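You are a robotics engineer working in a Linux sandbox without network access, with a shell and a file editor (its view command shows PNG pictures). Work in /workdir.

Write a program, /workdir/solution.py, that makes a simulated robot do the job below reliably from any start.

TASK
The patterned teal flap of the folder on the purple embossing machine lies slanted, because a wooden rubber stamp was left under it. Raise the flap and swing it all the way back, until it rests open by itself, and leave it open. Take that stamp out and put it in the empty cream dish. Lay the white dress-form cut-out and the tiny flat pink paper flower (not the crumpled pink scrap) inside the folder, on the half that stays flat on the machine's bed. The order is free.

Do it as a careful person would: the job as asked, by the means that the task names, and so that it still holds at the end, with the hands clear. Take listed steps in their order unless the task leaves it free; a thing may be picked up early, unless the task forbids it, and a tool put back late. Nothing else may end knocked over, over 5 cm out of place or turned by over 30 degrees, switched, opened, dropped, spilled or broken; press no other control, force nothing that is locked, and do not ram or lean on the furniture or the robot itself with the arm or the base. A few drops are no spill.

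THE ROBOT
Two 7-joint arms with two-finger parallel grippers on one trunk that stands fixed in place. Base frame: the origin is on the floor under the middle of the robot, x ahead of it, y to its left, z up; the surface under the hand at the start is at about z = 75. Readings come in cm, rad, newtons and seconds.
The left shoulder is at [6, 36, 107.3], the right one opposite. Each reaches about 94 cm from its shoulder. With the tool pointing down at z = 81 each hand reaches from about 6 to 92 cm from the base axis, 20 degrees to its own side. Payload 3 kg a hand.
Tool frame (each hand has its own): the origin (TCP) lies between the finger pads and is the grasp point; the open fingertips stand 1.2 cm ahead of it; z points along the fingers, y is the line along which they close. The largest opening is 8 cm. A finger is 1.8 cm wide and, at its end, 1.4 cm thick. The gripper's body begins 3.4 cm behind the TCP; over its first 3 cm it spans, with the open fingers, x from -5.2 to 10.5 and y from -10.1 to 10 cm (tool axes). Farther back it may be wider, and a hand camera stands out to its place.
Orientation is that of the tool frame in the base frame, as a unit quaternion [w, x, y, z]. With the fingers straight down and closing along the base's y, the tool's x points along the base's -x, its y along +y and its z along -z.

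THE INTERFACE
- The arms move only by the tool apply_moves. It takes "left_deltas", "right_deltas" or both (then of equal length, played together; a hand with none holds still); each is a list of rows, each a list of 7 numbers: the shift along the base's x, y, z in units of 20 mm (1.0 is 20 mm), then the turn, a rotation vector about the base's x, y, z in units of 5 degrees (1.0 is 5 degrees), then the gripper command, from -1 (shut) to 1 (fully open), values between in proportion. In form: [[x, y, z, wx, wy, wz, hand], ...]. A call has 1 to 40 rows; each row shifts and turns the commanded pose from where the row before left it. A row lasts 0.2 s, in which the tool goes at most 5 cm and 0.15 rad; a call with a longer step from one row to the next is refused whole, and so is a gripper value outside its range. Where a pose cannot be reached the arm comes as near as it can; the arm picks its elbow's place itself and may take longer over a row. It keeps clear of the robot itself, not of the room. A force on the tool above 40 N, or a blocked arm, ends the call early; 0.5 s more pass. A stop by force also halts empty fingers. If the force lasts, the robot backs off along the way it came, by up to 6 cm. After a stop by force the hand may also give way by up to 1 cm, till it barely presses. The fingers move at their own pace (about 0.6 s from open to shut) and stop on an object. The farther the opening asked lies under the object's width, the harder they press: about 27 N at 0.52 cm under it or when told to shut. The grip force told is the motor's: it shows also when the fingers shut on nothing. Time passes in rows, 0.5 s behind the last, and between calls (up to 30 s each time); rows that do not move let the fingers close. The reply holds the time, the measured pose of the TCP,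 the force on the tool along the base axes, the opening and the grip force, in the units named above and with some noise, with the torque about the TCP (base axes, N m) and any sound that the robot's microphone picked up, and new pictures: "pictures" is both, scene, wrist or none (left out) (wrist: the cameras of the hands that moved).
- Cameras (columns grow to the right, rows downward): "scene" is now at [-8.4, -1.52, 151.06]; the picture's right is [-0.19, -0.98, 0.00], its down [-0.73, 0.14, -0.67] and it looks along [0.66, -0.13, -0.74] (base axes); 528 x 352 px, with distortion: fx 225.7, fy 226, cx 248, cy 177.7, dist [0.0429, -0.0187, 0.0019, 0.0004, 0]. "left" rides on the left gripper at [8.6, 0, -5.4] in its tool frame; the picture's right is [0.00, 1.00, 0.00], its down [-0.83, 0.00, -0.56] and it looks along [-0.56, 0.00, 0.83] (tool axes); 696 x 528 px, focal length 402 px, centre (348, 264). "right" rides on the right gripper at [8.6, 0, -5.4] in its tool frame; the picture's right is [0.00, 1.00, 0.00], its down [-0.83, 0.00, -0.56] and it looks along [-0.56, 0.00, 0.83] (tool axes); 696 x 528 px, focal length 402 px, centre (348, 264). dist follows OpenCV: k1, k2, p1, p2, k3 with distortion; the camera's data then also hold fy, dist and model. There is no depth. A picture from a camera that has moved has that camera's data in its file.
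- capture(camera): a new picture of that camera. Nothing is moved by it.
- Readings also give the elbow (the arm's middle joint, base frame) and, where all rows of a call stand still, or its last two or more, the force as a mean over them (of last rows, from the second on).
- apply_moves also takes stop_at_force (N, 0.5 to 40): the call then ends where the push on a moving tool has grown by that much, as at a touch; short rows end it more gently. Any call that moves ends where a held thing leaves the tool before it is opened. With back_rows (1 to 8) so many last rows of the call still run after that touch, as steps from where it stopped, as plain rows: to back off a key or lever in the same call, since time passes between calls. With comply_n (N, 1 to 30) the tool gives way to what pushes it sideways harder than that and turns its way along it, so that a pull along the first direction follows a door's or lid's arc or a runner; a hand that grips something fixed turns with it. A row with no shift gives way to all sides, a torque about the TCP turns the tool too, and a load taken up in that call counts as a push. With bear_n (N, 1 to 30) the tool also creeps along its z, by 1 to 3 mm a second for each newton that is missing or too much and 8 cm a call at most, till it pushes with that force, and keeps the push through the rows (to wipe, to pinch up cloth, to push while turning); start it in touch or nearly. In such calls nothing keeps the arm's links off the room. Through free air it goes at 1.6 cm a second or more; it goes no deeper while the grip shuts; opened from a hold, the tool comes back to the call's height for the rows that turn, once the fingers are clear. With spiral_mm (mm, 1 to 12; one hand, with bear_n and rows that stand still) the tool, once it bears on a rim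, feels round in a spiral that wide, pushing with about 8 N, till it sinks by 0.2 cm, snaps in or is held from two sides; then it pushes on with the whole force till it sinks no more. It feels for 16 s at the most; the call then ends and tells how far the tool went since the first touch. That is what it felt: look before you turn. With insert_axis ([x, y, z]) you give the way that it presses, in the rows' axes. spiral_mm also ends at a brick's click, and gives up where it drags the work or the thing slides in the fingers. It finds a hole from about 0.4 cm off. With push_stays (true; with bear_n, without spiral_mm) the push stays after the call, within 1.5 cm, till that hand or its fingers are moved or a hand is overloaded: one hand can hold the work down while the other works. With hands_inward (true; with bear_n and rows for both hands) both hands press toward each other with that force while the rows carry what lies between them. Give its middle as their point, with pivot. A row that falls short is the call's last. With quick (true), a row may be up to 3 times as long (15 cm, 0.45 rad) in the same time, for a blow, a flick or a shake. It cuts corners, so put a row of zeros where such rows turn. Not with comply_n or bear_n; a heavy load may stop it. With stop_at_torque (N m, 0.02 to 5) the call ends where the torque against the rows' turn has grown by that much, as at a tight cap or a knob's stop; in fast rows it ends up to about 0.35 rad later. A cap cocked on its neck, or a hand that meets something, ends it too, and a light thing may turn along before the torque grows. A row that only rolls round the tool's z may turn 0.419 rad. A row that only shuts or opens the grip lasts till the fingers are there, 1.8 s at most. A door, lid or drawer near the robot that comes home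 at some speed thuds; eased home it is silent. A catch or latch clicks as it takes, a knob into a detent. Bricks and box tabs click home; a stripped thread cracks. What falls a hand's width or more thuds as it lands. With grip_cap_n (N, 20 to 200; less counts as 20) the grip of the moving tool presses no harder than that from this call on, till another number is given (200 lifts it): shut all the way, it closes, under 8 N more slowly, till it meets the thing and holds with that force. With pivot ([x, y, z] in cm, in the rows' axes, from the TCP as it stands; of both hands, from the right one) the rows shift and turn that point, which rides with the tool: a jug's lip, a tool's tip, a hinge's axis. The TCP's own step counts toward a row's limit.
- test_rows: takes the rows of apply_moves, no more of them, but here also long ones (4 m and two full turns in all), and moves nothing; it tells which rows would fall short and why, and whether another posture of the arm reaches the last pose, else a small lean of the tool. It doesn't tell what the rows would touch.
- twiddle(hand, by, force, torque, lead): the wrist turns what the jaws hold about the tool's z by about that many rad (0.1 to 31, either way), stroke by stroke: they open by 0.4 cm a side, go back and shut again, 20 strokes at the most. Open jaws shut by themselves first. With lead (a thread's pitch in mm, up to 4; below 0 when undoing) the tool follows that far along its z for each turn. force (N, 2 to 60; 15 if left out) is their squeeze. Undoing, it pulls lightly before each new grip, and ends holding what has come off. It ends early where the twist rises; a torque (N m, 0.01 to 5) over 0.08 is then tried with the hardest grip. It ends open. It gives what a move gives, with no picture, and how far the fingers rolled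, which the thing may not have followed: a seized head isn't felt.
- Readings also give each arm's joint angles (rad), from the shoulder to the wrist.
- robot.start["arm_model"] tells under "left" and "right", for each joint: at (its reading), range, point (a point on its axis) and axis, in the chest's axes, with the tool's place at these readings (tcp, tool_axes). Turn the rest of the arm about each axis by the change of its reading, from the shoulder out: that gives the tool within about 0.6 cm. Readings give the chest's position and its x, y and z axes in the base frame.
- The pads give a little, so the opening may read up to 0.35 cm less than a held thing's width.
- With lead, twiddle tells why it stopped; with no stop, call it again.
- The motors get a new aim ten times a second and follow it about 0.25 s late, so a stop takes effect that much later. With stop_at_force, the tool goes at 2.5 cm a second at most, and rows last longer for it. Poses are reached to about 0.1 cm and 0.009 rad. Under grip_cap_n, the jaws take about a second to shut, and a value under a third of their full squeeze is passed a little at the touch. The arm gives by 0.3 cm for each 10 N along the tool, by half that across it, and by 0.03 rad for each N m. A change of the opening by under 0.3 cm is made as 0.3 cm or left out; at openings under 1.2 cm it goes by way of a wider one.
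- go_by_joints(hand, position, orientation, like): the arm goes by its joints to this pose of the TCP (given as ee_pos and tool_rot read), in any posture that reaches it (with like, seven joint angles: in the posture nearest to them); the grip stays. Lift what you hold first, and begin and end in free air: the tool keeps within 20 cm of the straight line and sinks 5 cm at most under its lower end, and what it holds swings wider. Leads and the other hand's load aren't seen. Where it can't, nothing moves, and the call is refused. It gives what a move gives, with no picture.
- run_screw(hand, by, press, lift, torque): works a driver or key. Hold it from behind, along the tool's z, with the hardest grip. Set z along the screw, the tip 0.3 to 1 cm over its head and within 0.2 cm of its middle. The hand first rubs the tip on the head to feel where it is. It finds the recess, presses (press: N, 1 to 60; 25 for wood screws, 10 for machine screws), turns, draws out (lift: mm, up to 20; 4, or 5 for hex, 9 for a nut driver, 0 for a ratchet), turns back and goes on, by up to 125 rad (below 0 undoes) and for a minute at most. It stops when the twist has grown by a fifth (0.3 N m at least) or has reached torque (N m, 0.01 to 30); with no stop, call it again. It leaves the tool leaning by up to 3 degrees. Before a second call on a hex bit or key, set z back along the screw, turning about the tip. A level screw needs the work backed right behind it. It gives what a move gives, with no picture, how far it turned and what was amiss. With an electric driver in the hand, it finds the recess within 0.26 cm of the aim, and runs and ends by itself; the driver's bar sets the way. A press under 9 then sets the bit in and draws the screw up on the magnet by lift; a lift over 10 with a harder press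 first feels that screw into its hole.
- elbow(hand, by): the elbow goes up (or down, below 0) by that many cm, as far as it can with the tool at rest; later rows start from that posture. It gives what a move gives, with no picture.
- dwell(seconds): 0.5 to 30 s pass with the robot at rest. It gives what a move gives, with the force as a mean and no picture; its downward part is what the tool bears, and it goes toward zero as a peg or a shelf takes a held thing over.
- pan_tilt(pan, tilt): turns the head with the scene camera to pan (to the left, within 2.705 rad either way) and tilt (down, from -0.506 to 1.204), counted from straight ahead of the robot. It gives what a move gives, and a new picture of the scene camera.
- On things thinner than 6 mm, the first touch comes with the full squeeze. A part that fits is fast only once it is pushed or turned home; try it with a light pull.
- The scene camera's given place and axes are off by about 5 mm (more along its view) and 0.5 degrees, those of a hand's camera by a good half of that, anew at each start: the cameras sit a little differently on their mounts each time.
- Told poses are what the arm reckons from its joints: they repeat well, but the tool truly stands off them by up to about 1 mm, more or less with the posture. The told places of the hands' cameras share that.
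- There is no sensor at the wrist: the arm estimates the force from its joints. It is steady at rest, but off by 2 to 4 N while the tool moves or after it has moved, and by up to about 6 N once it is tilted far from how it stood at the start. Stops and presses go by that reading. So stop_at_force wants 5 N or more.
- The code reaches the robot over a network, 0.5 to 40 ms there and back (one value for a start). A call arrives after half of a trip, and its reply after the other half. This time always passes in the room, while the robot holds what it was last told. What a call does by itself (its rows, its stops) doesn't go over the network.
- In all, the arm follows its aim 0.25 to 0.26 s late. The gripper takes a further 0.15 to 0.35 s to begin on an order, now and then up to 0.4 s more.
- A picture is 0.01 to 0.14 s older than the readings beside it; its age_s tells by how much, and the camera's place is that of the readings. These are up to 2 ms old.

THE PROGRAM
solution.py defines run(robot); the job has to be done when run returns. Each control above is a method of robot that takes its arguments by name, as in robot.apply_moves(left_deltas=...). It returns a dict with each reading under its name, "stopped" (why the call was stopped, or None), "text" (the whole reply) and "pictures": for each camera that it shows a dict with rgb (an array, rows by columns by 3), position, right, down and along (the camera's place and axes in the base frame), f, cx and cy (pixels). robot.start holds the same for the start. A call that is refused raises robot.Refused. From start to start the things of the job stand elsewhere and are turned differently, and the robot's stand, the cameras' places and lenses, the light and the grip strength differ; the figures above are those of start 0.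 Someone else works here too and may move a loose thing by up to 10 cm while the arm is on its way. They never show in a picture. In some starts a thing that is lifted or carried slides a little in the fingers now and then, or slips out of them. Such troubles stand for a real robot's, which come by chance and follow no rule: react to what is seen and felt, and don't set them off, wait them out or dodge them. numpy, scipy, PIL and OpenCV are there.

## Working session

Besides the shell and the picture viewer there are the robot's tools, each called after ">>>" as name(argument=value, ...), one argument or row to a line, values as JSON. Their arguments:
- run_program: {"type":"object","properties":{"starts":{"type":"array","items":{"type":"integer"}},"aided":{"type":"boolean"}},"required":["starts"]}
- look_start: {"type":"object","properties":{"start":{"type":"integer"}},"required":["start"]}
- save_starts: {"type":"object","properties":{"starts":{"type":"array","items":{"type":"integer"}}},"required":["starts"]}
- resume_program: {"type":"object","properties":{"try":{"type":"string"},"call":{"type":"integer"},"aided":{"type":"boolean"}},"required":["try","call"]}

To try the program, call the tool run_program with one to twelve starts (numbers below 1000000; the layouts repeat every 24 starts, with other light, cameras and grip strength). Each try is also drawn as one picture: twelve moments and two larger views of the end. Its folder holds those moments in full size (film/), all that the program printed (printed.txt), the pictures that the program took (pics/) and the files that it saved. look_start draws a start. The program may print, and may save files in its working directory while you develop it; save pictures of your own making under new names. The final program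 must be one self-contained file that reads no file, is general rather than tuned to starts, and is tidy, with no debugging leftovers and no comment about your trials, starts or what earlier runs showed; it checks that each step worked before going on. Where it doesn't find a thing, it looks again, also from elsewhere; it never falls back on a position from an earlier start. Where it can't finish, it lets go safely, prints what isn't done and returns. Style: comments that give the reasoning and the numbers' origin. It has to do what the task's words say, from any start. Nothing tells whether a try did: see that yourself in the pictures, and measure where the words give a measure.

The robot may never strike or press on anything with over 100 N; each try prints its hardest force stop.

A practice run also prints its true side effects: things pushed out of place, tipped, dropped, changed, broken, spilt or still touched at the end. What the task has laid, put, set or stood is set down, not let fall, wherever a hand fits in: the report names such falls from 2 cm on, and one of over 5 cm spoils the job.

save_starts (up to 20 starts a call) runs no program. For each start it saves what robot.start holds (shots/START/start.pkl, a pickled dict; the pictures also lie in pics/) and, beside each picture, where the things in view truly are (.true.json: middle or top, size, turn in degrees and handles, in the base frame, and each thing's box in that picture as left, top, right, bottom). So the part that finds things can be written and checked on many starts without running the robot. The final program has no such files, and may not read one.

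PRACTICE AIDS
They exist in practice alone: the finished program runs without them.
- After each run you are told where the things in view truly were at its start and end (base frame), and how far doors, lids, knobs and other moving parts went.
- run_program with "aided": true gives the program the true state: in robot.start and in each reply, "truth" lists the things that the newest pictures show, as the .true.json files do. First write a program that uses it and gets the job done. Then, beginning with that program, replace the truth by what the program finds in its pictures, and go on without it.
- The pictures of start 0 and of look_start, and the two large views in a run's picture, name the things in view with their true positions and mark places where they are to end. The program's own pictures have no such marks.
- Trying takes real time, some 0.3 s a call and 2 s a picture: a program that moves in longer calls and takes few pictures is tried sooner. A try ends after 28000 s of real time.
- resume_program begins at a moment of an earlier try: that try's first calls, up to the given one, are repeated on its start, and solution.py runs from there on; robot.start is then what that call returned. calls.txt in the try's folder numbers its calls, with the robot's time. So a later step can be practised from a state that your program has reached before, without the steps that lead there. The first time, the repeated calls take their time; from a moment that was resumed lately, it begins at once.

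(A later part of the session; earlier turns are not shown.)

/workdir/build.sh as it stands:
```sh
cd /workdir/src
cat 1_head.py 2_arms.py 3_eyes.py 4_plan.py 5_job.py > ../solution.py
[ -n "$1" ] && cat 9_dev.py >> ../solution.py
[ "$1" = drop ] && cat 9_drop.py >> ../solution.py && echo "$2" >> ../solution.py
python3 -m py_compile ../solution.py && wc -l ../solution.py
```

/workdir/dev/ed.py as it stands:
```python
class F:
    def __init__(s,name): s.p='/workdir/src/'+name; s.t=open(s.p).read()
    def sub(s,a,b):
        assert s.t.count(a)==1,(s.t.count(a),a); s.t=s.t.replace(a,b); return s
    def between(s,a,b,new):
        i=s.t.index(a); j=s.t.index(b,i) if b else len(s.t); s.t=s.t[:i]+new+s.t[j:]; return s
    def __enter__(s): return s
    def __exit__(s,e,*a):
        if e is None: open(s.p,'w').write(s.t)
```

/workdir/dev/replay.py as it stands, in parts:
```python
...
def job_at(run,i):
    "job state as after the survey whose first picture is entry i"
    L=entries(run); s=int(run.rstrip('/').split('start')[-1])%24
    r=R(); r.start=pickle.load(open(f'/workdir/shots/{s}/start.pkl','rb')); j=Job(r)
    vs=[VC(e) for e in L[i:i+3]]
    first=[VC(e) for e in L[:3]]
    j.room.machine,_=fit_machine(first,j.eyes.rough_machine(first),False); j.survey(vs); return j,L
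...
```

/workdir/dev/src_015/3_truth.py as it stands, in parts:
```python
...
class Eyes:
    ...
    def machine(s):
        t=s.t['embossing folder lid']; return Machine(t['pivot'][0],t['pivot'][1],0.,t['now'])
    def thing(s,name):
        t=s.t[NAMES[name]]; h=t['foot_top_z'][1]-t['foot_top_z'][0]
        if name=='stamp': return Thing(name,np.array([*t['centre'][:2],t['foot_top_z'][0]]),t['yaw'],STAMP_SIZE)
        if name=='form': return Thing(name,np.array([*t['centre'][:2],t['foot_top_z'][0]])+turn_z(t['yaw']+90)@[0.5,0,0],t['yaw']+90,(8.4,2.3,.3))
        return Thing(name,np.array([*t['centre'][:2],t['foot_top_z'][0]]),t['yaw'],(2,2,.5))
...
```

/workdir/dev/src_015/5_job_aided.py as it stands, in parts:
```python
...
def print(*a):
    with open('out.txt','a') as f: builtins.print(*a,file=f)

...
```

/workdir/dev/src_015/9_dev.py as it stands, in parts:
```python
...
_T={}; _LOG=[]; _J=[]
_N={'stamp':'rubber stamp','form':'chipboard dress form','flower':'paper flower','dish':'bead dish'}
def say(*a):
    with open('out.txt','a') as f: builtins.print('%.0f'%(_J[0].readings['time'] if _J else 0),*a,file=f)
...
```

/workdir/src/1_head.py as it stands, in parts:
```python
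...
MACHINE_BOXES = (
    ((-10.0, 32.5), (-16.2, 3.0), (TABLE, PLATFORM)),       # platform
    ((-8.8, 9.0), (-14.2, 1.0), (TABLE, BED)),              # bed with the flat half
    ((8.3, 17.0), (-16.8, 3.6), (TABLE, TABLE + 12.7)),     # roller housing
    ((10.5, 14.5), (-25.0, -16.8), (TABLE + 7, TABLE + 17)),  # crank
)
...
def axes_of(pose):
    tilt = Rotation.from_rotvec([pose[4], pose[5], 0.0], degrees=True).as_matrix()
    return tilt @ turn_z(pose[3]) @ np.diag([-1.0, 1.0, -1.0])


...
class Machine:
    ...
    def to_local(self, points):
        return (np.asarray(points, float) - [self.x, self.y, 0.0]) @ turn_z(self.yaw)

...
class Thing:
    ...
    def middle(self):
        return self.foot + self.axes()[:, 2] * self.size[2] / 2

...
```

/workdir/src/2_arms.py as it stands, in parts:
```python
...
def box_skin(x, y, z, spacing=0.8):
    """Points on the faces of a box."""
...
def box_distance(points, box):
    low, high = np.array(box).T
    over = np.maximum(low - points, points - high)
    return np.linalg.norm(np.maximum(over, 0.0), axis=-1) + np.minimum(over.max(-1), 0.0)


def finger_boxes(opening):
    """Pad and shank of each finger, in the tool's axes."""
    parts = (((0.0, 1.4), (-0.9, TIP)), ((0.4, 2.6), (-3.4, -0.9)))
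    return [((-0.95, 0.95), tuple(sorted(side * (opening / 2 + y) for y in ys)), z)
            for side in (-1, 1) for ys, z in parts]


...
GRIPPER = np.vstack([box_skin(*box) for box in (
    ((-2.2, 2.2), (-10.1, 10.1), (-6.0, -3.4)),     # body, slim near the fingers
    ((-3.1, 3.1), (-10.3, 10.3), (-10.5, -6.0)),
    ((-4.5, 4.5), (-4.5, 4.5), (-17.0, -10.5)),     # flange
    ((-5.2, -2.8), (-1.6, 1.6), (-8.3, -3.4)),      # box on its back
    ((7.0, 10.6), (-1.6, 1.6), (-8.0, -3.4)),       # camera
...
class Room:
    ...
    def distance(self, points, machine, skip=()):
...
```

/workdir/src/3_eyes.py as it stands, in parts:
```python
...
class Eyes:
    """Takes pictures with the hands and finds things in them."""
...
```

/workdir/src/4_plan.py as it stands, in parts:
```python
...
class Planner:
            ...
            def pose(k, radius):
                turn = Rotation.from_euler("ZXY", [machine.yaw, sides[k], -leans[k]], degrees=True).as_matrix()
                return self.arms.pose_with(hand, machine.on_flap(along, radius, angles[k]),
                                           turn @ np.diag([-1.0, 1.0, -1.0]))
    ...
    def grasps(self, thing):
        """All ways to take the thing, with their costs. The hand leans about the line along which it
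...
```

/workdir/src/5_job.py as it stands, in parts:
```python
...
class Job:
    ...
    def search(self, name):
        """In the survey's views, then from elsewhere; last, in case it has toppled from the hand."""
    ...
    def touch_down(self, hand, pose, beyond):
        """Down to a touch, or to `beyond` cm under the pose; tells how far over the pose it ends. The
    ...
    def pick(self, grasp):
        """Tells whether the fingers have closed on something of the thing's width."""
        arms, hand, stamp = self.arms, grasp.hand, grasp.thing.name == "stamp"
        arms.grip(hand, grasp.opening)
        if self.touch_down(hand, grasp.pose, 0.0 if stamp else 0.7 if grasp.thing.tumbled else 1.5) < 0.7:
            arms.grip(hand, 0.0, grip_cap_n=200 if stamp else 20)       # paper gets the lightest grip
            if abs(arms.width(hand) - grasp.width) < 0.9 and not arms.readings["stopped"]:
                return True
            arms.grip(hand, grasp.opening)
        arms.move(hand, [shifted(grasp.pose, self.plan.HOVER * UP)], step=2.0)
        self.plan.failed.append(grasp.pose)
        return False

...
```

```bash
cd /workdir/dev; cat > t_why.py <<'EOF'
from crops import *
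for run,i in (('014_start13',30),('014_start3',29),('014_start7',33),('014_start0',25)):
    j,L=job_at('/workdir/runs/'+run,i); th=j.search('flower'); m=j.room.machine; print(run,m.to_local(th.foot),'dish',m.to_local([*j.room.dish,0]))
    rows=[]
    for c,g in j.plan.grasps(th):
        ax=axes_of(g.pose); pads=np.vstack([box_skin(*b) for b in finger_boxes(g.opening)[::2]])@ax.T+g.pose[:3]
        pen=min(box_distance(m.to_local(pads),b).min() for b in MACHINE_BOXES[:2])
        if pen<-.7: continue
        G=GRIPPER@ax.T+g.pose[:3]; d=j.room.distance(G,m); k=d.argmin()
        Fi=np.vstack([box_skin(*b) for b in finger_boxes(g.opening)])@ax.T+g.pose[:3]
        rows.append((min(d[k],pen+1),g.hand,round(g.pose[3]),g.lean,g.foot[0].round(1),round(pen,2),d[k].round(2),GRIPPER[k],m.to_local(G[k]),j.room.distance(Fi,m,('table','bed')).min().round(2)))
    for r in sorted(rows,key=lambda r:-r[0])[:6]: print('  ',*r[1:])
EOF
python3 t_why.py
```

```text
014_start13 [-9.   -3.58 77.6 ] dish [-10.88  10.8    0.  ]
   right 178 -24 0.5 -0.19 0.75 [-2.2   1.55 -4.05] [-13.8   -4.96  81.5 ] 0.09
   right 178 -18 0.6 -0.23 0.75 [-2.2   1.55 -3.4 ] [-13.17  -4.99  81.3 ] 0.08
   right -2 18 -0.6 -0.23 0.75 [  0.73 -10.1   -3.4 ] [-12.07 -13.58  81.75] 0.08
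   right -2 24 -0.5 -0.19 0.75 [  0.73 -10.1   -3.4 ] [-12.49 -13.56  81.5 ] 0.09
   left -182 -24 0.5 -0.19 0.75 [-2.2   1.55 -4.05] [-13.8   -4.96  81.5 ] 0.09
   left -182 -18 0.6 -0.23 0.75 [-2.2   1.55 -3.4 ] [-13.17  -4.99  81.3 ] 0.08
014_start3 [-10.84  -3.28  75.  ] dish [-8.08  9.52  0.  ]
   right 175 -24 0.5 0.26 0.75 [-2.2   3.88 -3.4 ] [-15.64  -6.76  78.31] -0.69
   right 175 -18 0.6 0.22 0.75 [-2.2   3.11 -3.4 ] [-15.21  -6.02  78.7 ] -0.8
   right 175 -12 0.6 0.2 0.75 [-2.2   3.11 -5.35] [-15.21  -6.02  80.95] -0.87
   right -5 12 -0.6 0.2 0.75 [ -2.2 -10.1  -4.7] [-11.4  -13.37  81.23] -0.87
   right -5 18 -0.6 0.22 0.75 [ -2.2 -10.1  -4.7] [-12.05 -13.31  81.29] -0.8
   right 190 -24 0.5 -0.05 0.75 [-2.2   2.33 -4.7 ] [-15.37  -6.45  79.5 ] -0.8
014_start7 [-11.81  -5.11  75.  ] dish [-6.01  9.45  0.  ]
   right 160 -12 0.6 0.28 0.34 [-1.47  8.55 -3.4 ] [-17.5  -12.15  79.19] -0.92
   right -20 12 -0.6 0.28 0.34 [ 1.47 -8.55 -3.4 ] [-17.5  -12.15  79.19] -0.92
   left -200 -12 0.6 0.28 0.34 [-1.47  8.55 -3.4 ] [-17.5  -12.15  79.19] -0.92
   left -20 12 -0.6 0.28 0.34 [ 1.47 -8.55 -3.4 ] [-17.5  -12.15  79.19] -0.92
   right 175 -6 0.6 1.17 0.3 [ 1.47  5.44 -3.4 ] [-11.87 -10.56  79.73] -0.95
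   left -185 -6 0.6 1.17 0.3 [ 1.47  5.44 -3.4 ] [-11.87 -10.56  79.73] -0.95
014_start0 [-9.07 -5.53 77.6 ] dish [-9.99 10.58  0.  ]
   right 185 -24 0.5 -0.29 0.75 [-2.2  -0.78 -4.05] [-13.87  -5.15  81.5 ] 0.34
   right 5 24 -0.5 -0.29 0.75 [ 0.73 -6.99 -3.4 ] [-11.63 -12.76  81.5 ] 0.34
   left -175 -24 0.5 -0.29 0.75 [-2.2  -0.78 -4.05] [-13.87  -5.15  81.5 ] 0.34
   left 5 24 -0.5 -0.29 0.75 [ 0.73 -6.99 -3.4 ] [-11.63 -12.76  81.5 ] 0.34
   right 185 -18 0.6 -0.32 0.75 [-2.2  -0.78 -3.4 ] [-13.24  -5.09  81.3 ] 0.32
   right 5 18 -0.6 -0.32 0.75 [ 0.73 -6.99 -3.4 ] [-11.21 -12.72  81.75] 0.32
```

```bash
cd /workdir; cat > /tmp/e2.py <<'EOF'
from ed import F
with F('5_job.py') as f:
    f.sub('''        if self.touch_down(hand, grasp.pose, 0.0 if stamp else 0.7 if grasp.thing.tumbled else 1.5) < 0.7:''',
'''        # Paper on a support is taken where the fingertips touch that; a leaning piece has none under it.
        beyond = 0.0 if stamp else 0.7 if grasp.thing.tumbled else 1.5
        if self.touch_down(hand, grasp.pose, beyond) < 0.8:''')
EOF
PYTHONPATH=/workdir/dev python3 /tmp/e2.py; cat >> src/9_dev.py <<'EOF'
_ff=Eyes.find_fallen; _fa=fit_attitude; _FA=[0]
def fit_attitude(*a):
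    r=_fa(*a); _FA[0]=r[0]; return r
def _ff2(self,name,views,place):
    th=_ff(self,name,views,place); t=_T.get(_N[name])
    say('  fallen',name,'fit %.2f'%_FA[0],th and (th.tumbled,round(th.pitch),round(th.yaw),th.size,th.middle()),t and (self.room.machine.to_local(t['centre']),t['centre'],t['yaw'],t['tilt'])); return th
Eyes.find_fallen=_ff2
EOF
bash build.sh drop "COLLECT=False; DROPS=dict(stamp=1,form=1,flower=1)"
```

```text
1389 ../solution.py
```

>>> run_program(
  starts=[0,1,3,7,8,13,22,26],
  aided=true,
)

```text
start 0: the program ran to its end; ended at 452 s after 154 calls; force stops 0; side effects: stamp hello tipped; dress form is still touched; picture: runs/016_start0/film.png
truly, at the start (base frame, cm): embossing folder lid middle [81.1, -7.2, 81.4], turned to 20.5 degrees (shut 0.0, open 150.0); rubber stamp middle [80.9, -10.5, 80.2], turned -90.0 degrees; dish top [71.0, 9.7, 75.7], turned -19.0 degrees; chipboard dress form middle [56.8, -10.0, 75.2], turned -90.0 degrees; embossing folder top [80.9, -7.5, 78.9], turned -90.0 degrees; paper flower middle [56.0, -2.0, 75.3], turned -90.0 degrees; punch lever middle [66.8, -27.5, 80.6], turned to -0.0 degrees (shut 0.0, open 20.0); bead tub middle [58.0, 9.0, 77.8], turned -90.0 degrees; circle punch middle [63.5, -29.5, 77.5], turned -90.0 degrees; card strip middle [60.5, -18.5, 75.0], turned -86.0 degrees; bead dish middle [71.0, 9.7, 76.6], turned -19.0 degrees; card kit pack middle [66.2, -42.9, 75.6], turned -110.0 degrees; paper pad middle [61.4, -45.4, 75.2], turned -110.0 degrees
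truly, at the end (base frame, cm): embossing folder lid middle [81.1, 4.9, 82.4], turned to 150.0 degrees (shut 0.0, open 150.0); rubber stamp middle [71.9, 9.2, 77.9], turned -123.0 degrees; dish top [71.1, 9.6, 75.7], turned -19.0 degrees; chipboard dress form middle [47.7, -33.3, 102.7], turned -35.0 degrees; embossing folder top [80.9, -7.5, 78.9], turned -90.0 degrees; paper flower middle [56.0, -2.0, 75.3], turned -90.0 degrees; punch lever middle [66.8, -27.5, 80.6], turned to -0.0 degrees (shut 0.0, open 20.0); circle punch middle [63.5, -29.5, 77.5], turned -90.0 degrees; card strip middle [60.5, -18.5, 75.0], turned -86.0 degrees; card blank middle [40.0, -50.0, 75.0], turned -90.0 degrees; bead tub middle [57.6, 8.8, 77.8], turned -94.0 degrees; paper pad middle [61.4, -45.4, 75.2], turned -110.0 degrees; card kit pack middle [66.2, -42.9, 75.6], turned -110.0 degrees; cream rosette middle [73.6, -42.7, 76.7]; bead dish middle [71.1, 9.6, 76.6], turned -19.0 degrees; blush rosette middle [77.2, -46.0, 78.6]
truly, parts that move: embossing folder lid turns from 0 (shut) to 150 (open) degrees: 20.5 at the start, 20.5 to 150 on the way, 150 at the end; punch lever turns from 0 (shut) to 20 (open) degrees: -0 at the start, -0 to -0 on the way, -0 at the end; embosser bed slides from 0 (shut) to 228 (open) mm: -0 at the start, -0 to -0 on the way, 0 at the end; embosser crank turns from 0 (shut) to 360 (open) degrees: -0 at the start, -0 to -0 on the way, 0 at the end; embosser roller turns from 0 (shut) to 360 (open) degrees: -0 at the start, -0 to -0 on the way, 0 at the end; punch ram slides from 0 (shut) to 16 (open) mm: -0 at the start, -0 to -0 on the way, -0 at the end
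Stopped, because the form is not to be seen. Not done, or not confirmed: lay the flower; lay the dress form.

start 1: the program ran to its end; ended at 658 s after 221 calls; force stops 0; side effects: stamp hello tipped; flower pink is still touched; picture: runs/016_start1/film.png
truly, at the start (base frame, cm): embossing folder lid middle [76.1, -2.2, 81.4], turned to 20.5 degrees (shut 0.0, open 150.0); rubber stamp middle [75.9, -5.5, 80.2], turned -90.0 degrees; dish top [62.8, 16.0, 75.7], turned -83.0 degrees; chipboard dress form middle [51.8, -5.0, 75.2], turned -90.0 degrees; embossing folder top [75.9, -2.5, 78.9], turned -90.0 degrees; punch lever middle [61.8, -22.5, 80.6], turned to -0.0 degrees (shut 0.0, open 20.0); bead dish middle [62.8, 16.0, 76.6], turned -83.0 degrees; bead tub middle [53.0, 14.0, 77.8], turned -90.0 degrees; circle punch middle [58.5, -24.5, 77.5], turned -90.0 degrees; pearl paint cap middle [78.2, -45.8, 83.2], turned 10.0 degrees; embosser crank middle [88.5, -15.2, 87.7], turned to -0.0 degrees (shut 0.0, open 360.0); blush rosette middle [72.2, -41.0, 78.6]; pearl paint cap middle [76.3, -47.8, 83.2], turned -30.0 degrees; cream rosette middle [68.6, -37.7, 76.7]; card kit pack middle [61.2, -37.9, 75.6], turned -110.0 degrees; powder jar lid middle [72.8, -42.0, 77.6], turned -90.0 degrees
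truly, at the end (base frame, cm): embossing folder lid middle [76.1, 9.9, 82.4], turned to 150.0 degrees (shut 0.0, open 150.0); rubber stamp middle [62.9, 15.9, 77.7], turned -88.0 degrees; dish top [62.8, 16.0, 75.7], turned -83.0 degrees; chipboard dress form middle [74.4, -5.2, 79.0], turned -89.0 degrees; embossing folder top [75.9, -2.5, 78.9], turned -90.0 degrees; paper flower middle [48.9, -32.4, 102.3], turned -24.0 degrees; punch lever middle [61.8, -22.5, 80.6], turned to -0.0 degrees (shut 0.0, open 20.0); punch ram middle [61.5, -22.5, 78.6], slid to -0.0 (shut 0.0, open 1.6); bead tub middle [53.0, 14.0, 77.8], turned -90.0 degrees; circle punch middle [58.5, -24.5, 77.5], turned -90.0 degrees; paper pad middle [56.4, -40.4, 75.2], turned -110.0 degrees; card kit pack middle [61.2, -37.9, 75.6], turned -110.0 degrees; card blank middle [35.0, -45.0, 75.0], turned -90.0 degrees; card strip middle [55.5, -13.5, 75.0], turned -86.0 degrees; bead dish middle [62.8, 16.0, 76.6], turned -83.0 degrees; cream rosette middle [68.6, -37.7, 76.7]
truly, parts that move: embossing folder lid turns from 0 (shut) to 150 (open) degrees: 20.5 at the start, 20.5 to 150 on the way, 150 at the end; punch lever turns from 0 (shut) to 20 (open) degrees: -0 at the start, -0 to -0 on the way, -0 at the end; embosser crank turns from 0 (shut) to 360 (open) degrees: -0 at the start, -0 to -0 on the way, 0 at the end; embosser bed slides from 0 (shut) to 228 (open) mm: -0 at the start, -0 to -0 on the way, 0 at the end; embosser roller turns from 0 (shut) to 360 (open) degrees: -0 at the start, -0 to -0 on the way, 0 at the end; punch ram slides from 0 (shut) to 16 (open) mm: -0 at the start, -0 to -0 on the way, -0 at the end
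Stopped, because the flower is not to be seen. Not done, or not confirmed: lay the flower.

start 3: the program ran to its end; ended at 115 s after 47 calls; force stops 0; side effects: none; picture: runs/016_start3/film.png
truly, at the start (base frame, cm): embossing folder lid middle [86.1, -12.2, 81.4], turned to 20.5 degrees (shut 0.0, open 150.0); rubber stamp middle [85.9, -15.5, 80.2], turned -90.0 degrees; dish top [78.1, 3.6, 75.7], turned -176.0 degrees; chipboard dress form middle [61.8, -15.0, 75.2], turned -90.0 degrees; embossing folder top [85.9, -12.5, 78.9], turned -90.0 degrees; paper flower middle [61.0, -7.0, 75.3], turned -90.0 degrees; bead tub middle [63.0, 4.0, 77.8], turned -90.0 degrees; bead dish middle [78.1, 3.6, 76.6], turned -176.0 degrees; punch lever middle [71.8, -32.5, 80.6], turned to -0.0 degrees (shut 0.0, open 20.0); card strip middle [65.5, -23.5, 75.0], turned -86.0 degrees; circle punch middle [68.5, -34.5, 77.5], turned -90.0 degrees
truly, at the end (base frame, cm): embossing folder lid middle [86.1, -4.9, 85.6], turned to 98.5 degrees (shut 0.0, open 150.0); rubber stamp middle [71.6, 4.2, 76.3], turned -98.0 degrees; dish top [78.1, 3.6, 75.7], turned -177.0 degrees; chipboard dress form middle [61.8, -15.0, 75.2], turned -90.0 degrees; embossing folder top [85.9, -12.5, 78.9], turned -90.0 degrees; paper flower middle [61.0, -7.0, 75.3], turned -90.0 degrees; punch lever middle [71.8, -32.5, 80.6], turned to -0.0 degrees (shut 0.0, open 20.0); card strip middle [65.5, -23.5, 75.0], turned -86.0 degrees; punch ram middle [71.5, -32.5, 78.6], slid to -0.0 (shut 0.0, open 1.6); circle punch middle [68.5, -34.5, 77.5], turned -90.0 degrees; card blank middle [45.0, -55.0, 75.0], turned -90.0 degrees; paper pad middle [66.4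, -50.4, 75.2], turned -110.0 degrees; bead tub middle [63.0, 4.0, 77.8], turned -90.0 degrees; card kit pack middle [71.2, -47.9, 75.6], turned -110.0 degrees
truly, parts that move: embossing folder lid turns from 0 (shut) to 150 (open) degrees: 20.5 at the start, 20.5 to 98.5 on the way, 98.5 at the end; punch lever turns from 0 (shut) to 20 (open) degrees: -0 at the start, -0 to -0 on the way, -0 at the end; embosser bed slides from 0 (shut) to 228 (open) mm: -0 at the start, -0 to -0 on the way, 0 at the end; embosser crank turns from 0 (shut) to 360 (open) degrees: -0 at the start, -0 to -0 on the way, 0 at the end; embosser roller turns from 0 (shut) to 360 (open) degrees: -0 at the start, -0 to -0 on the way, 0 at the end; punch ram slides from 0 (shut) to 16 (open) mm: -0 at the start, -0 to -0 on the way, -0 at the end
Stopped, because no hand gets at the stamp. Not done, or not confirmed: lay the dress form; lay the flower; open the flap; put the stamp in the dish.

start 7: the program ran to its end; ended at 811 s after 257 calls; force stops 0; side effects: stamp hello tipped; flower pink is still touched; picture: runs/016_start7/film.png
truly, at the start (base frame, cm): embossing folder lid middle [81.1, -12.2, 81.4], turned to 20.5 degrees (shut 0.0, open 150.0); rubber stamp middle [80.9, -15.5, 80.2], turned -90.0 degrees; dish top [75.3, 3.6, 75.7], turned 93.0 degrees; chipboard dress form middle [56.8, -15.0, 75.2], turned -90.0 degrees; embossing folder top [80.9, -12.5, 78.9], turned -90.0 degrees; paper flower middle [56.0, -7.0, 75.3], turned -90.0 degrees; punch lever middle [66.8, -32.5, 80.6], turned to -0.0 degrees (shut 0.0, open 20.0); card strip middle [60.5, -23.5, 75.0], turned -86.0 degrees; circle punch middle [63.5, -34.5, 77.5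], turned -90.0 degrees; bead tub middle [58.0, 4.0, 77.8], turned -90.0 degrees; card kit pack middle [66.2, -47.9, 75.6], turned -110.0 degrees; paper pad middle [61.4, -50.4, 75.2], turned -110.0 degrees; crumpled paper scrap middle [80.4, -28.8, 76.0]; embosser bed middle [81.1, -12.5, 78.5], slid to -0.0 (shut 0.0, open 22.8); bead dish middle [75.3, 3.6, 76.6], turned 93.0 degrees; cream rosette middle [73.6, -47.7, 76.7]
truly, at the end (base frame, cm): embossing folder lid middle [81.1, -0.1, 82.4], turned to 150.0 degrees (shut 0.0, open 150.0); rubber stamp middle [75.2, 3.5, 77.8], turned -165.0 degrees; dish top [75.3, 3.6, 75.7], turned 92.0 degrees; chipboard dress form middle [79.3, -15.4, 79.0], turned -89.0 degrees; embossing folder top [80.9, -12.5, 78.9], turned -90.0 degrees; paper flower middle [43.5, -26.8, 102.2], turned -45.0 degrees; punch lever middle [66.8, -32.5, 80.6], turned to -0.0 degrees (shut 0.0, open 20.0); card strip middle [60.5, -23.5, 75.0], turned -86.0 degrees; circle punch middle [63.5, -34.5, 77.5], turned -90.0 degrees; paper pad middle [61.4, -50.4, 75.2], turned -110.0 degrees; card blank middle [40.0, -55.0, 75.0], turned -90.0 degrees; bead tub middle [58.0, 4.0, 77.8], turned -90.0 degrees; card kit pack middle [66.2, -47.9, 75.6], turned -110.0 degrees; cream rosette middle [73.6, -47.7, 76.7]; crumpled paper scrap middle [80.4, -28.8, 76.0]
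truly, parts that move: embossing folder lid turns from 0 (shut) to 150 (open) degrees: 20.5 at the start, 20.5 to 150 on the way, 150 at the end; punch lever turns from 0 (shut) to 20 (open) degrees: -0 at the start, -0 to -0 on the way, -0 at the end; embosser bed slides from 0 (shut) to 228 (open) mm: -0 at the start, -0 to -0 on the way, 0 at the end; embosser crank turns from 0 (shut) to 360 (open) degrees: -0 at the start, -0 to -0 on the way, 0 at the end; embosser roller turns from 0 (shut) to 360 (open) degrees: -0 at the start, -0 to -0 on the way, 0 at the end; punch ram slides from 0 (shut) to 16 (open) mm: -0 at the start, -0 to -0 on the way, -0 at the end
Stopped, because the flower is not to be seen. Not done, or not confirmed: lay the flower.

start 8: the program ran to its end; ended at 248 s after 86 calls; force stops 0; side effects: stamp hello tipped; stamp hello was dropped, not set down; picture: runs/016_start8/film.png
truly, at the start (base frame, cm): embossing folder lid middle [81.1, 7.8, 81.4], turned to 20.5 degrees (shut 0.0, open 150.0); rubber stamp middle [80.9, 4.5, 80.2], turned -90.0 degrees; dish top [65.3, 13.8, 75.7], turned 173.0 degrees; chipboard dress form middle [56.8, 5.0, 75.2], turned -90.0 degrees; embossing folder top [80.9, 7.5, 78.9], turned -90.0 degrees; paper flower middle [56.0, 13.0, 75.3], turned -90.0 degrees; bead tub middle [58.0, 24.0, 77.8], turned -90.0 degrees; punch lever middle [66.8, -12.5, 80.6], turned to -0.0 degrees (shut 0.0, open 20.0); circle punch middle [63.5, -14.5, 77.5], turned -90.0 degrees; bead dish middle [65.3, 13.8, 76.6], turned 173.0 degrees; card strip middle [60.5, -3.5, 75.0], turned -86.0 degrees; card kit pack middle [66.2, -27.9, 75.6], turned -109.0 degrees; paper pad middle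 [61.4, -30.4, 75.2], turned -109.0 degrees
truly, at the end (base frame, cm): embossing folder lid middle [81.1, 15.2, 85.6], turned to 99.1 degrees (shut 0.0, open 150.0); rubber stamp middle [66.7, 2.2, 76.6], turned -82.0 degrees; dish top [65.3, 13.8, 75.7], turned 173.0 degrees; chipboard dress form middle [56.8, 5.0, 75.2], turned -90.0 degrees; embossing folder top [80.9, 7.5, 78.9], turned -90.0 degrees; paper flower middle [56.0, 13.0, 75.3], turned -90.0 degrees; bead tub middle [58.0, 24.0, 77.8], turned -90.0 degrees; card blank middle [40.0, -35.0, 75.0], turned -90.0 degrees; paper pad middle [61.4, -30.4, 75.2], turned -109.0 degrees; card kit pack middle [66.2, -27.9, 75.6], turned -109.0 degrees; punch lever middle [66.8, -12.5, 80.6], turned to -0.0 degrees (shut 0.0, open 20.0); punch ram middle [66.5, -12.5, 78.6], slid to -0.0 (shut 0.0, open 1.6); bead dish middle [65.3, 13.8, 76.6], turned 173.0 degrees; circle punch middle [63.5, -14.5, 77.5], turned -90.0 degrees; cream rosette middle [73.6, -27.7, 76.7]; blush rosette middle [77.2, -31.0, 78.6]
truly, parts that move: embossing folder lid turns from 0 (shut) to 150 (open) degrees: 20.5 at the start, 20.5 to 99.1 on the way, 99.1 at the end; punch lever turns from 0 (shut) to 20 (open) degrees: -0 at the start, -0 to -0 on the way, -0 at the end; embosser bed slides from 0 (shut) to 228 (open) mm: -0 at the start, -0 to -0 on the way, -0 at the end; punch ram slides from 0 (shut) to 16 (open) mm: -0 at the start, -0 to -0 on the way, -0 at the end; embosser crank turns from 0 (shut) to 360 (open) degrees: -0 at the start, -0 to -0 on the way, -0 at the end; embosser roller turns from 0 (shut) to 360 (open) degrees: -0 at the start, -0 to -0 on the way, -0 at the end
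Stopped, because 6 tries with the stamp failed. Not done, or not confirmed: lay the dress form; lay the flower; open the flap; put the stamp in the dish.

start 13: the program ran to its end; ended at 371 s after 135 calls; force stops 0; side effects: stamp hello tipped; dress form is still touched; picture: runs/016_start13/film.png
truly, at the start (base frame, cm): embossing folder lid middle [76.1, -7.2, 81.4], turned to 20.5 degrees (shut 0.0, open 150.0); rubber stamp middle [75.9, -10.5, 80.2], turned -90.0 degrees; dish top [65.2, 10.0, 75.7], turned -82.0 degrees; chipboard dress form middle [51.8, -10.0, 75.2], turned -90.0 degrees; embossing folder top [75.9, -7.5, 78.9], turned -90.0 degrees; paper flower middle [51.0, -2.0, 75.3], turned -90.0 degrees; punch lever middle [61.8, -27.5, 80.6], turned to -0.0 degrees (shut 0.0, open 20.0); circle punch middle [58.5, -29.5, 77.5], turned -90.0 degrees; bead tub middle [53.0, 9.0, 77.8], turned -90.0 degrees; card strip middle [55.5, -18.5, 75.0], turned -86.0 degrees; card kit pack middle [61.2, -42.9, 75.6], turned -110.0 degrees; paper pad middle [56.4, -45.4, 75.2], turned -110.0 degrees; bead dish middle [65.2, 10.0, 76.6], turned -82.0 degrees; cream rosette middle [68.6, -42.7, 76.7]; blush rosette middle [72.2, -46.0, 78.6]; crumpled paper scrap middle [75.4, -23.8, 76.0]
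truly, at the end (base frame, cm): embossing folder lid middle [76.1, 4.9, 82.4], turned to 150.0 degrees (shut 0.0, open 150.0); rubber stamp middle [65.0, 10.1, 77.7], turned -130.0 degrees; dish top [65.2, 10.0, 75.7], turned -81.0 degrees; chipboard dress form middle [43.2, -28.1, 102.6], turned -59.0 degrees; embossing folder top [75.9, -7.5, 78.9], turned -90.0 degrees; paper flower middle [51.0, -2.0, 75.3], turned -90.0 degrees; punch lever middle [61.8, -27.5, 80.6], turned to -0.0 degrees (shut 0.0, open 20.0); circle punch middle [58.5, -29.5, 77.5], turned -90.0 degrees; card strip middle [55.5, -18.5, 75.0], turned -86.0 degrees; paper pad middle [56.4, -45.4, 75.2], turned -110.0 degrees; card kit pack middle [61.2, -42.9, 75.6], turned -110.0 degrees; bead tub middle [53.0, 9.0, 77.8], turned -90.0 degrees; card blank middle [35.0, -50.0, 75.0], turned -90.0 degrees; cream rosette middle [68.6, -42.7, 76.7]; bead dish middle [65.2, 10.0, 76.6], turned -81.0 degrees; blush rosette middle [72.2, -46.0, 78.6]
truly, parts that move: embossing folder lid turns from 0 (shut) to 150 (open) degrees: 20.5 at the start, 20.5 to 150 on the way, 150 at the end; punch lever turns from 0 (shut) to 20 (open) degrees: -0 at the start, -0 to -0 on the way, -0 at the end; embosser bed slides from 0 (shut) to 228 (open) mm: -0 at the start, -0 to -0 on the way, 0 at the end; embosser crank turns from 0 (shut) to 360 (open) degrees: -0 at the start, -0 to -0 on the way, 0 at the end; punch ram slides from 0 (shut) to 16 (open) mm: -0 at the start, -0 to -0 on the way, -0 at the end; embosser roller turns from 0 (shut) to 360 (open) degrees: -0 at the start, -0 to -0 on the way, 0 at the end
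Stopped, because the stamp is not to be seen. Not done, or not confirmed: lay the flower; lay the dress form.

start 22: the program ran to its end; ended at 273 s after 101 calls; force stops 0; side effects: stamp hello tipped; picture: runs/016_start22/film.png
truly, at the start (base frame, cm): embossing folder lid middle [76.1, -7.2, 81.4], turned to 20.5 degrees (shut 0.0, open 150.0); rubber stamp middle [75.9, -10.5, 80.2], turned -90.0 degrees; dish top [59.8, -1.9, 75.7], turned -9.0 degrees; chipboard dress form middle [51.8, -10.0, 75.2], turned -90.0 degrees; embossing folder top [75.9, -7.5, 78.9], turned -90.0 degrees; paper flower middle [51.0, -2.0, 75.3], turned -90.0 degrees; punch lever middle [61.8, -27.5, 80.6], turned to -0.0 degrees (shut 0.0, open 20.0); circle punch middle [58.5, -29.5, 77.5], turned -90.0 degrees; cream rosette middle [68.6, -42.7, 76.7]; card kit pack middle [61.2, -42.9, 75.6], turned -110.0 degrees; blush rosette middle [72.2, -46.0, 78.6]; paper pad middle [56.4, -45.4, 75.2], turned -110.0 degrees; card strip middle [55.5, -18.5, 75.0], turned -86.0 degrees; crumpled paper scrap middle [75.4, -23.8, 76.0]; powder jar lid middle [72.8, -47.0, 77.6], turned -90.0 degrees; pearl paint cap middle [78.2, -50.8, 83.2], turned 10.0 degrees
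truly, at the end (base frame, cm): embossing folder lid middle [76.1, 0.0, 85.7], turned to 98.0 degrees (shut 0.0, open 150.0); rubber stamp middle [52.9, -10.6, 76.9], turned -90.0 degrees; dish top [59.8, -1.9, 75.7], turned -9.0 degrees; chipboard dress form middle [51.8, -10.0, 75.2], turned -90.0 degrees; embossing folder top [75.9, -7.5, 78.9], turned -90.0 degrees; paper flower middle [51.0, -2.0, 75.3], turned -90.0 degrees; punch lever middle [61.8, -27.5, 80.6], turned to -0.0 degrees (shut 0.0, open 20.0); circle punch middle [58.5, -29.5, 77.5], turned -90.0 degrees; card strip middle [55.5, -18.5, 75.0], turned -86.0 degrees; paper pad middle [56.4, -45.4, 75.2], turned -110.0 degrees; bead tub middle [53.0, 9.0, 77.8], turned -90.0 degrees; card kit pack middle [61.2, -42.9, 75.6], turned -110.0 degrees; card blank middle [35.0, -50.0, 75.0], turned -90.0 degrees; cream rosette middle [68.6, -42.7, 76.7]; blush rosette middle [72.2, -46.0, 78.6]; crumpled paper scrap middle [75.4, -23.8, 76.0]
truly, parts that move: embossing folder lid turns from 0 (shut) to 150 (open) degrees: 20.5 at the start, 20.5 to 98 on the way, 98 at the end; punch lever turns from 0 (shut) to 20 (open) degrees: -0 at the start, -0 to -0 on the way, -0 at the end; embosser bed slides from 0 (shut) to 228 (open) mm: -0 at the start, -0 to -0 on the way, 0 at the end; embosser crank turns from 0 (shut) to 360 (open) degrees: -0 at the start, -0 to -0 on the way, 0 at the end; punch ram slides from 0 (shut) to 16 (open) mm: -0 at the start, -0 to -0 on the way, -0 at the end; embosser roller turns from 0 (shut) to 360 (open) degrees: -0 at the start, -0 to -0 on the way, 0 at the end
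Stopped, because the stamp is not to be seen. Not done, or not confirmed: lay the dress form; lay the flower; open the flap; put the stamp in the dish.

start 26: the program ran to its end; ended at 508 s after 175 calls; force stops 0; side effects: stamp hello tipped; picture: runs/016_start26/film.png
truly, at the start (base frame, cm): embossing folder lid middle [76.1, -2.2, 81.4], turned to 20.5 degrees (shut 0.0, open 150.0); rubber stamp middle [75.9, -5.5, 80.2], turned -90.0 degrees; dish top [63.4, 14.8, 75.7], turned -167.0 degrees; chipboard dress form middle [51.8, -5.0, 75.2], turned -90.0 degrees; embossing folder top [75.9, -2.5, 78.9], turned -90.0 degrees; paper flower middle [51.0, 3.0, 75.3], turned -90.0 degrees; punch lever middle [61.8, -22.5, 80.6], turned to -0.0 degrees (shut 0.0, open 20.0); embosser crank middle [88.5, -15.2, 87.7], turned to -0.0 degrees (shut 0.0, open 360.0); circle punch middle [58.5, -24.5, 77.5], turned -90.0 degrees; crumpled paper scrap middle [75.4, -18.8, 76.0]; card strip middle [55.5, -13.5, 75.0], turned -86.0 degrees; embosser bed middle [76.1, -2.5, 78.5], slid to -0.0 (shut 0.0, open 22.8); rinse glass middle [85.0, -23.0, 79.3], turned -90.0 degrees; cream rosette middle [68.6, -37.7, 76.7]; blush rosette middle [72.2, -41.0, 78.6]; card kit pack middle [61.2, -37.9, 75.6], turned -110.0 degrees
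truly, at the end (base frame, cm): embossing folder lid middle [76.1, 9.9, 82.4], turned to 150.0 degrees (shut 0.0, open 150.0); rubber stamp middle [63.2, 14.8, 78.6], turned -130.0 degrees; dish top [63.4, 14.8, 75.7], turned -166.0 degrees; chipboard dress form middle [74.2, -5.5, 79.0], turned -88.0 degrees; embossing folder top [75.9, -2.5, 78.9], turned -90.0 degrees; paper flower middle [71.9, -0.5, 79.1], turned -8.0 degrees; punch lever middle [61.8, -22.5, 80.6], turned to -0.0 degrees (shut 0.0, open 20.0); punch ram middle [61.5, -22.5, 78.6], slid to -0.0 (shut 0.0, open 1.6); bead tub middle [53.0, 14.0, 77.8], turned -90.0 degrees; circle punch middle [58.5, -24.5, 77.5], turned -90.0 degrees; paper pad middle [56.4, -40.4, 75.2], turned -110.0 degrees; card kit pack middle [61.2, -37.9, 75.6], turned -110.0 degrees; card blank middle [35.0, -45.0, 75.0], turned -90.0 degrees; card strip middle [55.5, -13.5, 75.0], turned -86.0 degrees; bead dish middle [63.4, 14.8, 76.6], turned -166.0 degrees; cream rosette middle [68.6, -37.7, 76.7]
truly, parts that move: embossing folder lid turns from 0 (shut) to 150 (open) degrees: 20.5 at the start, 20.5 to 150 on the way, 150 at the end; punch lever turns from 0 (shut) to 20 (open) degrees: -0 at the start, -0 to -0 on the way, -0 at the end; embosser crank turns from 0 (shut) to 360 (open) degrees: -0 at the start, -0 to 0.5 on the way, 0.5 at the end; embosser bed slides from 0 (shut) to 228 (open) mm: -0 at the start, -0 to 0.1 on the way, 0.1 at the end; embosser roller turns from 0 (shut) to 360 (open) degrees: -0 at the start, -0 to 0.3 on the way, 0.3 at the end; punch ram slides from 0 (shut) to 16 (open) mm: -0 at the start, -0 to -0 on the way, -0 at the end
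Done: the flap lies open, the stamp is in the dish, the form and the flower are in the folder.
```

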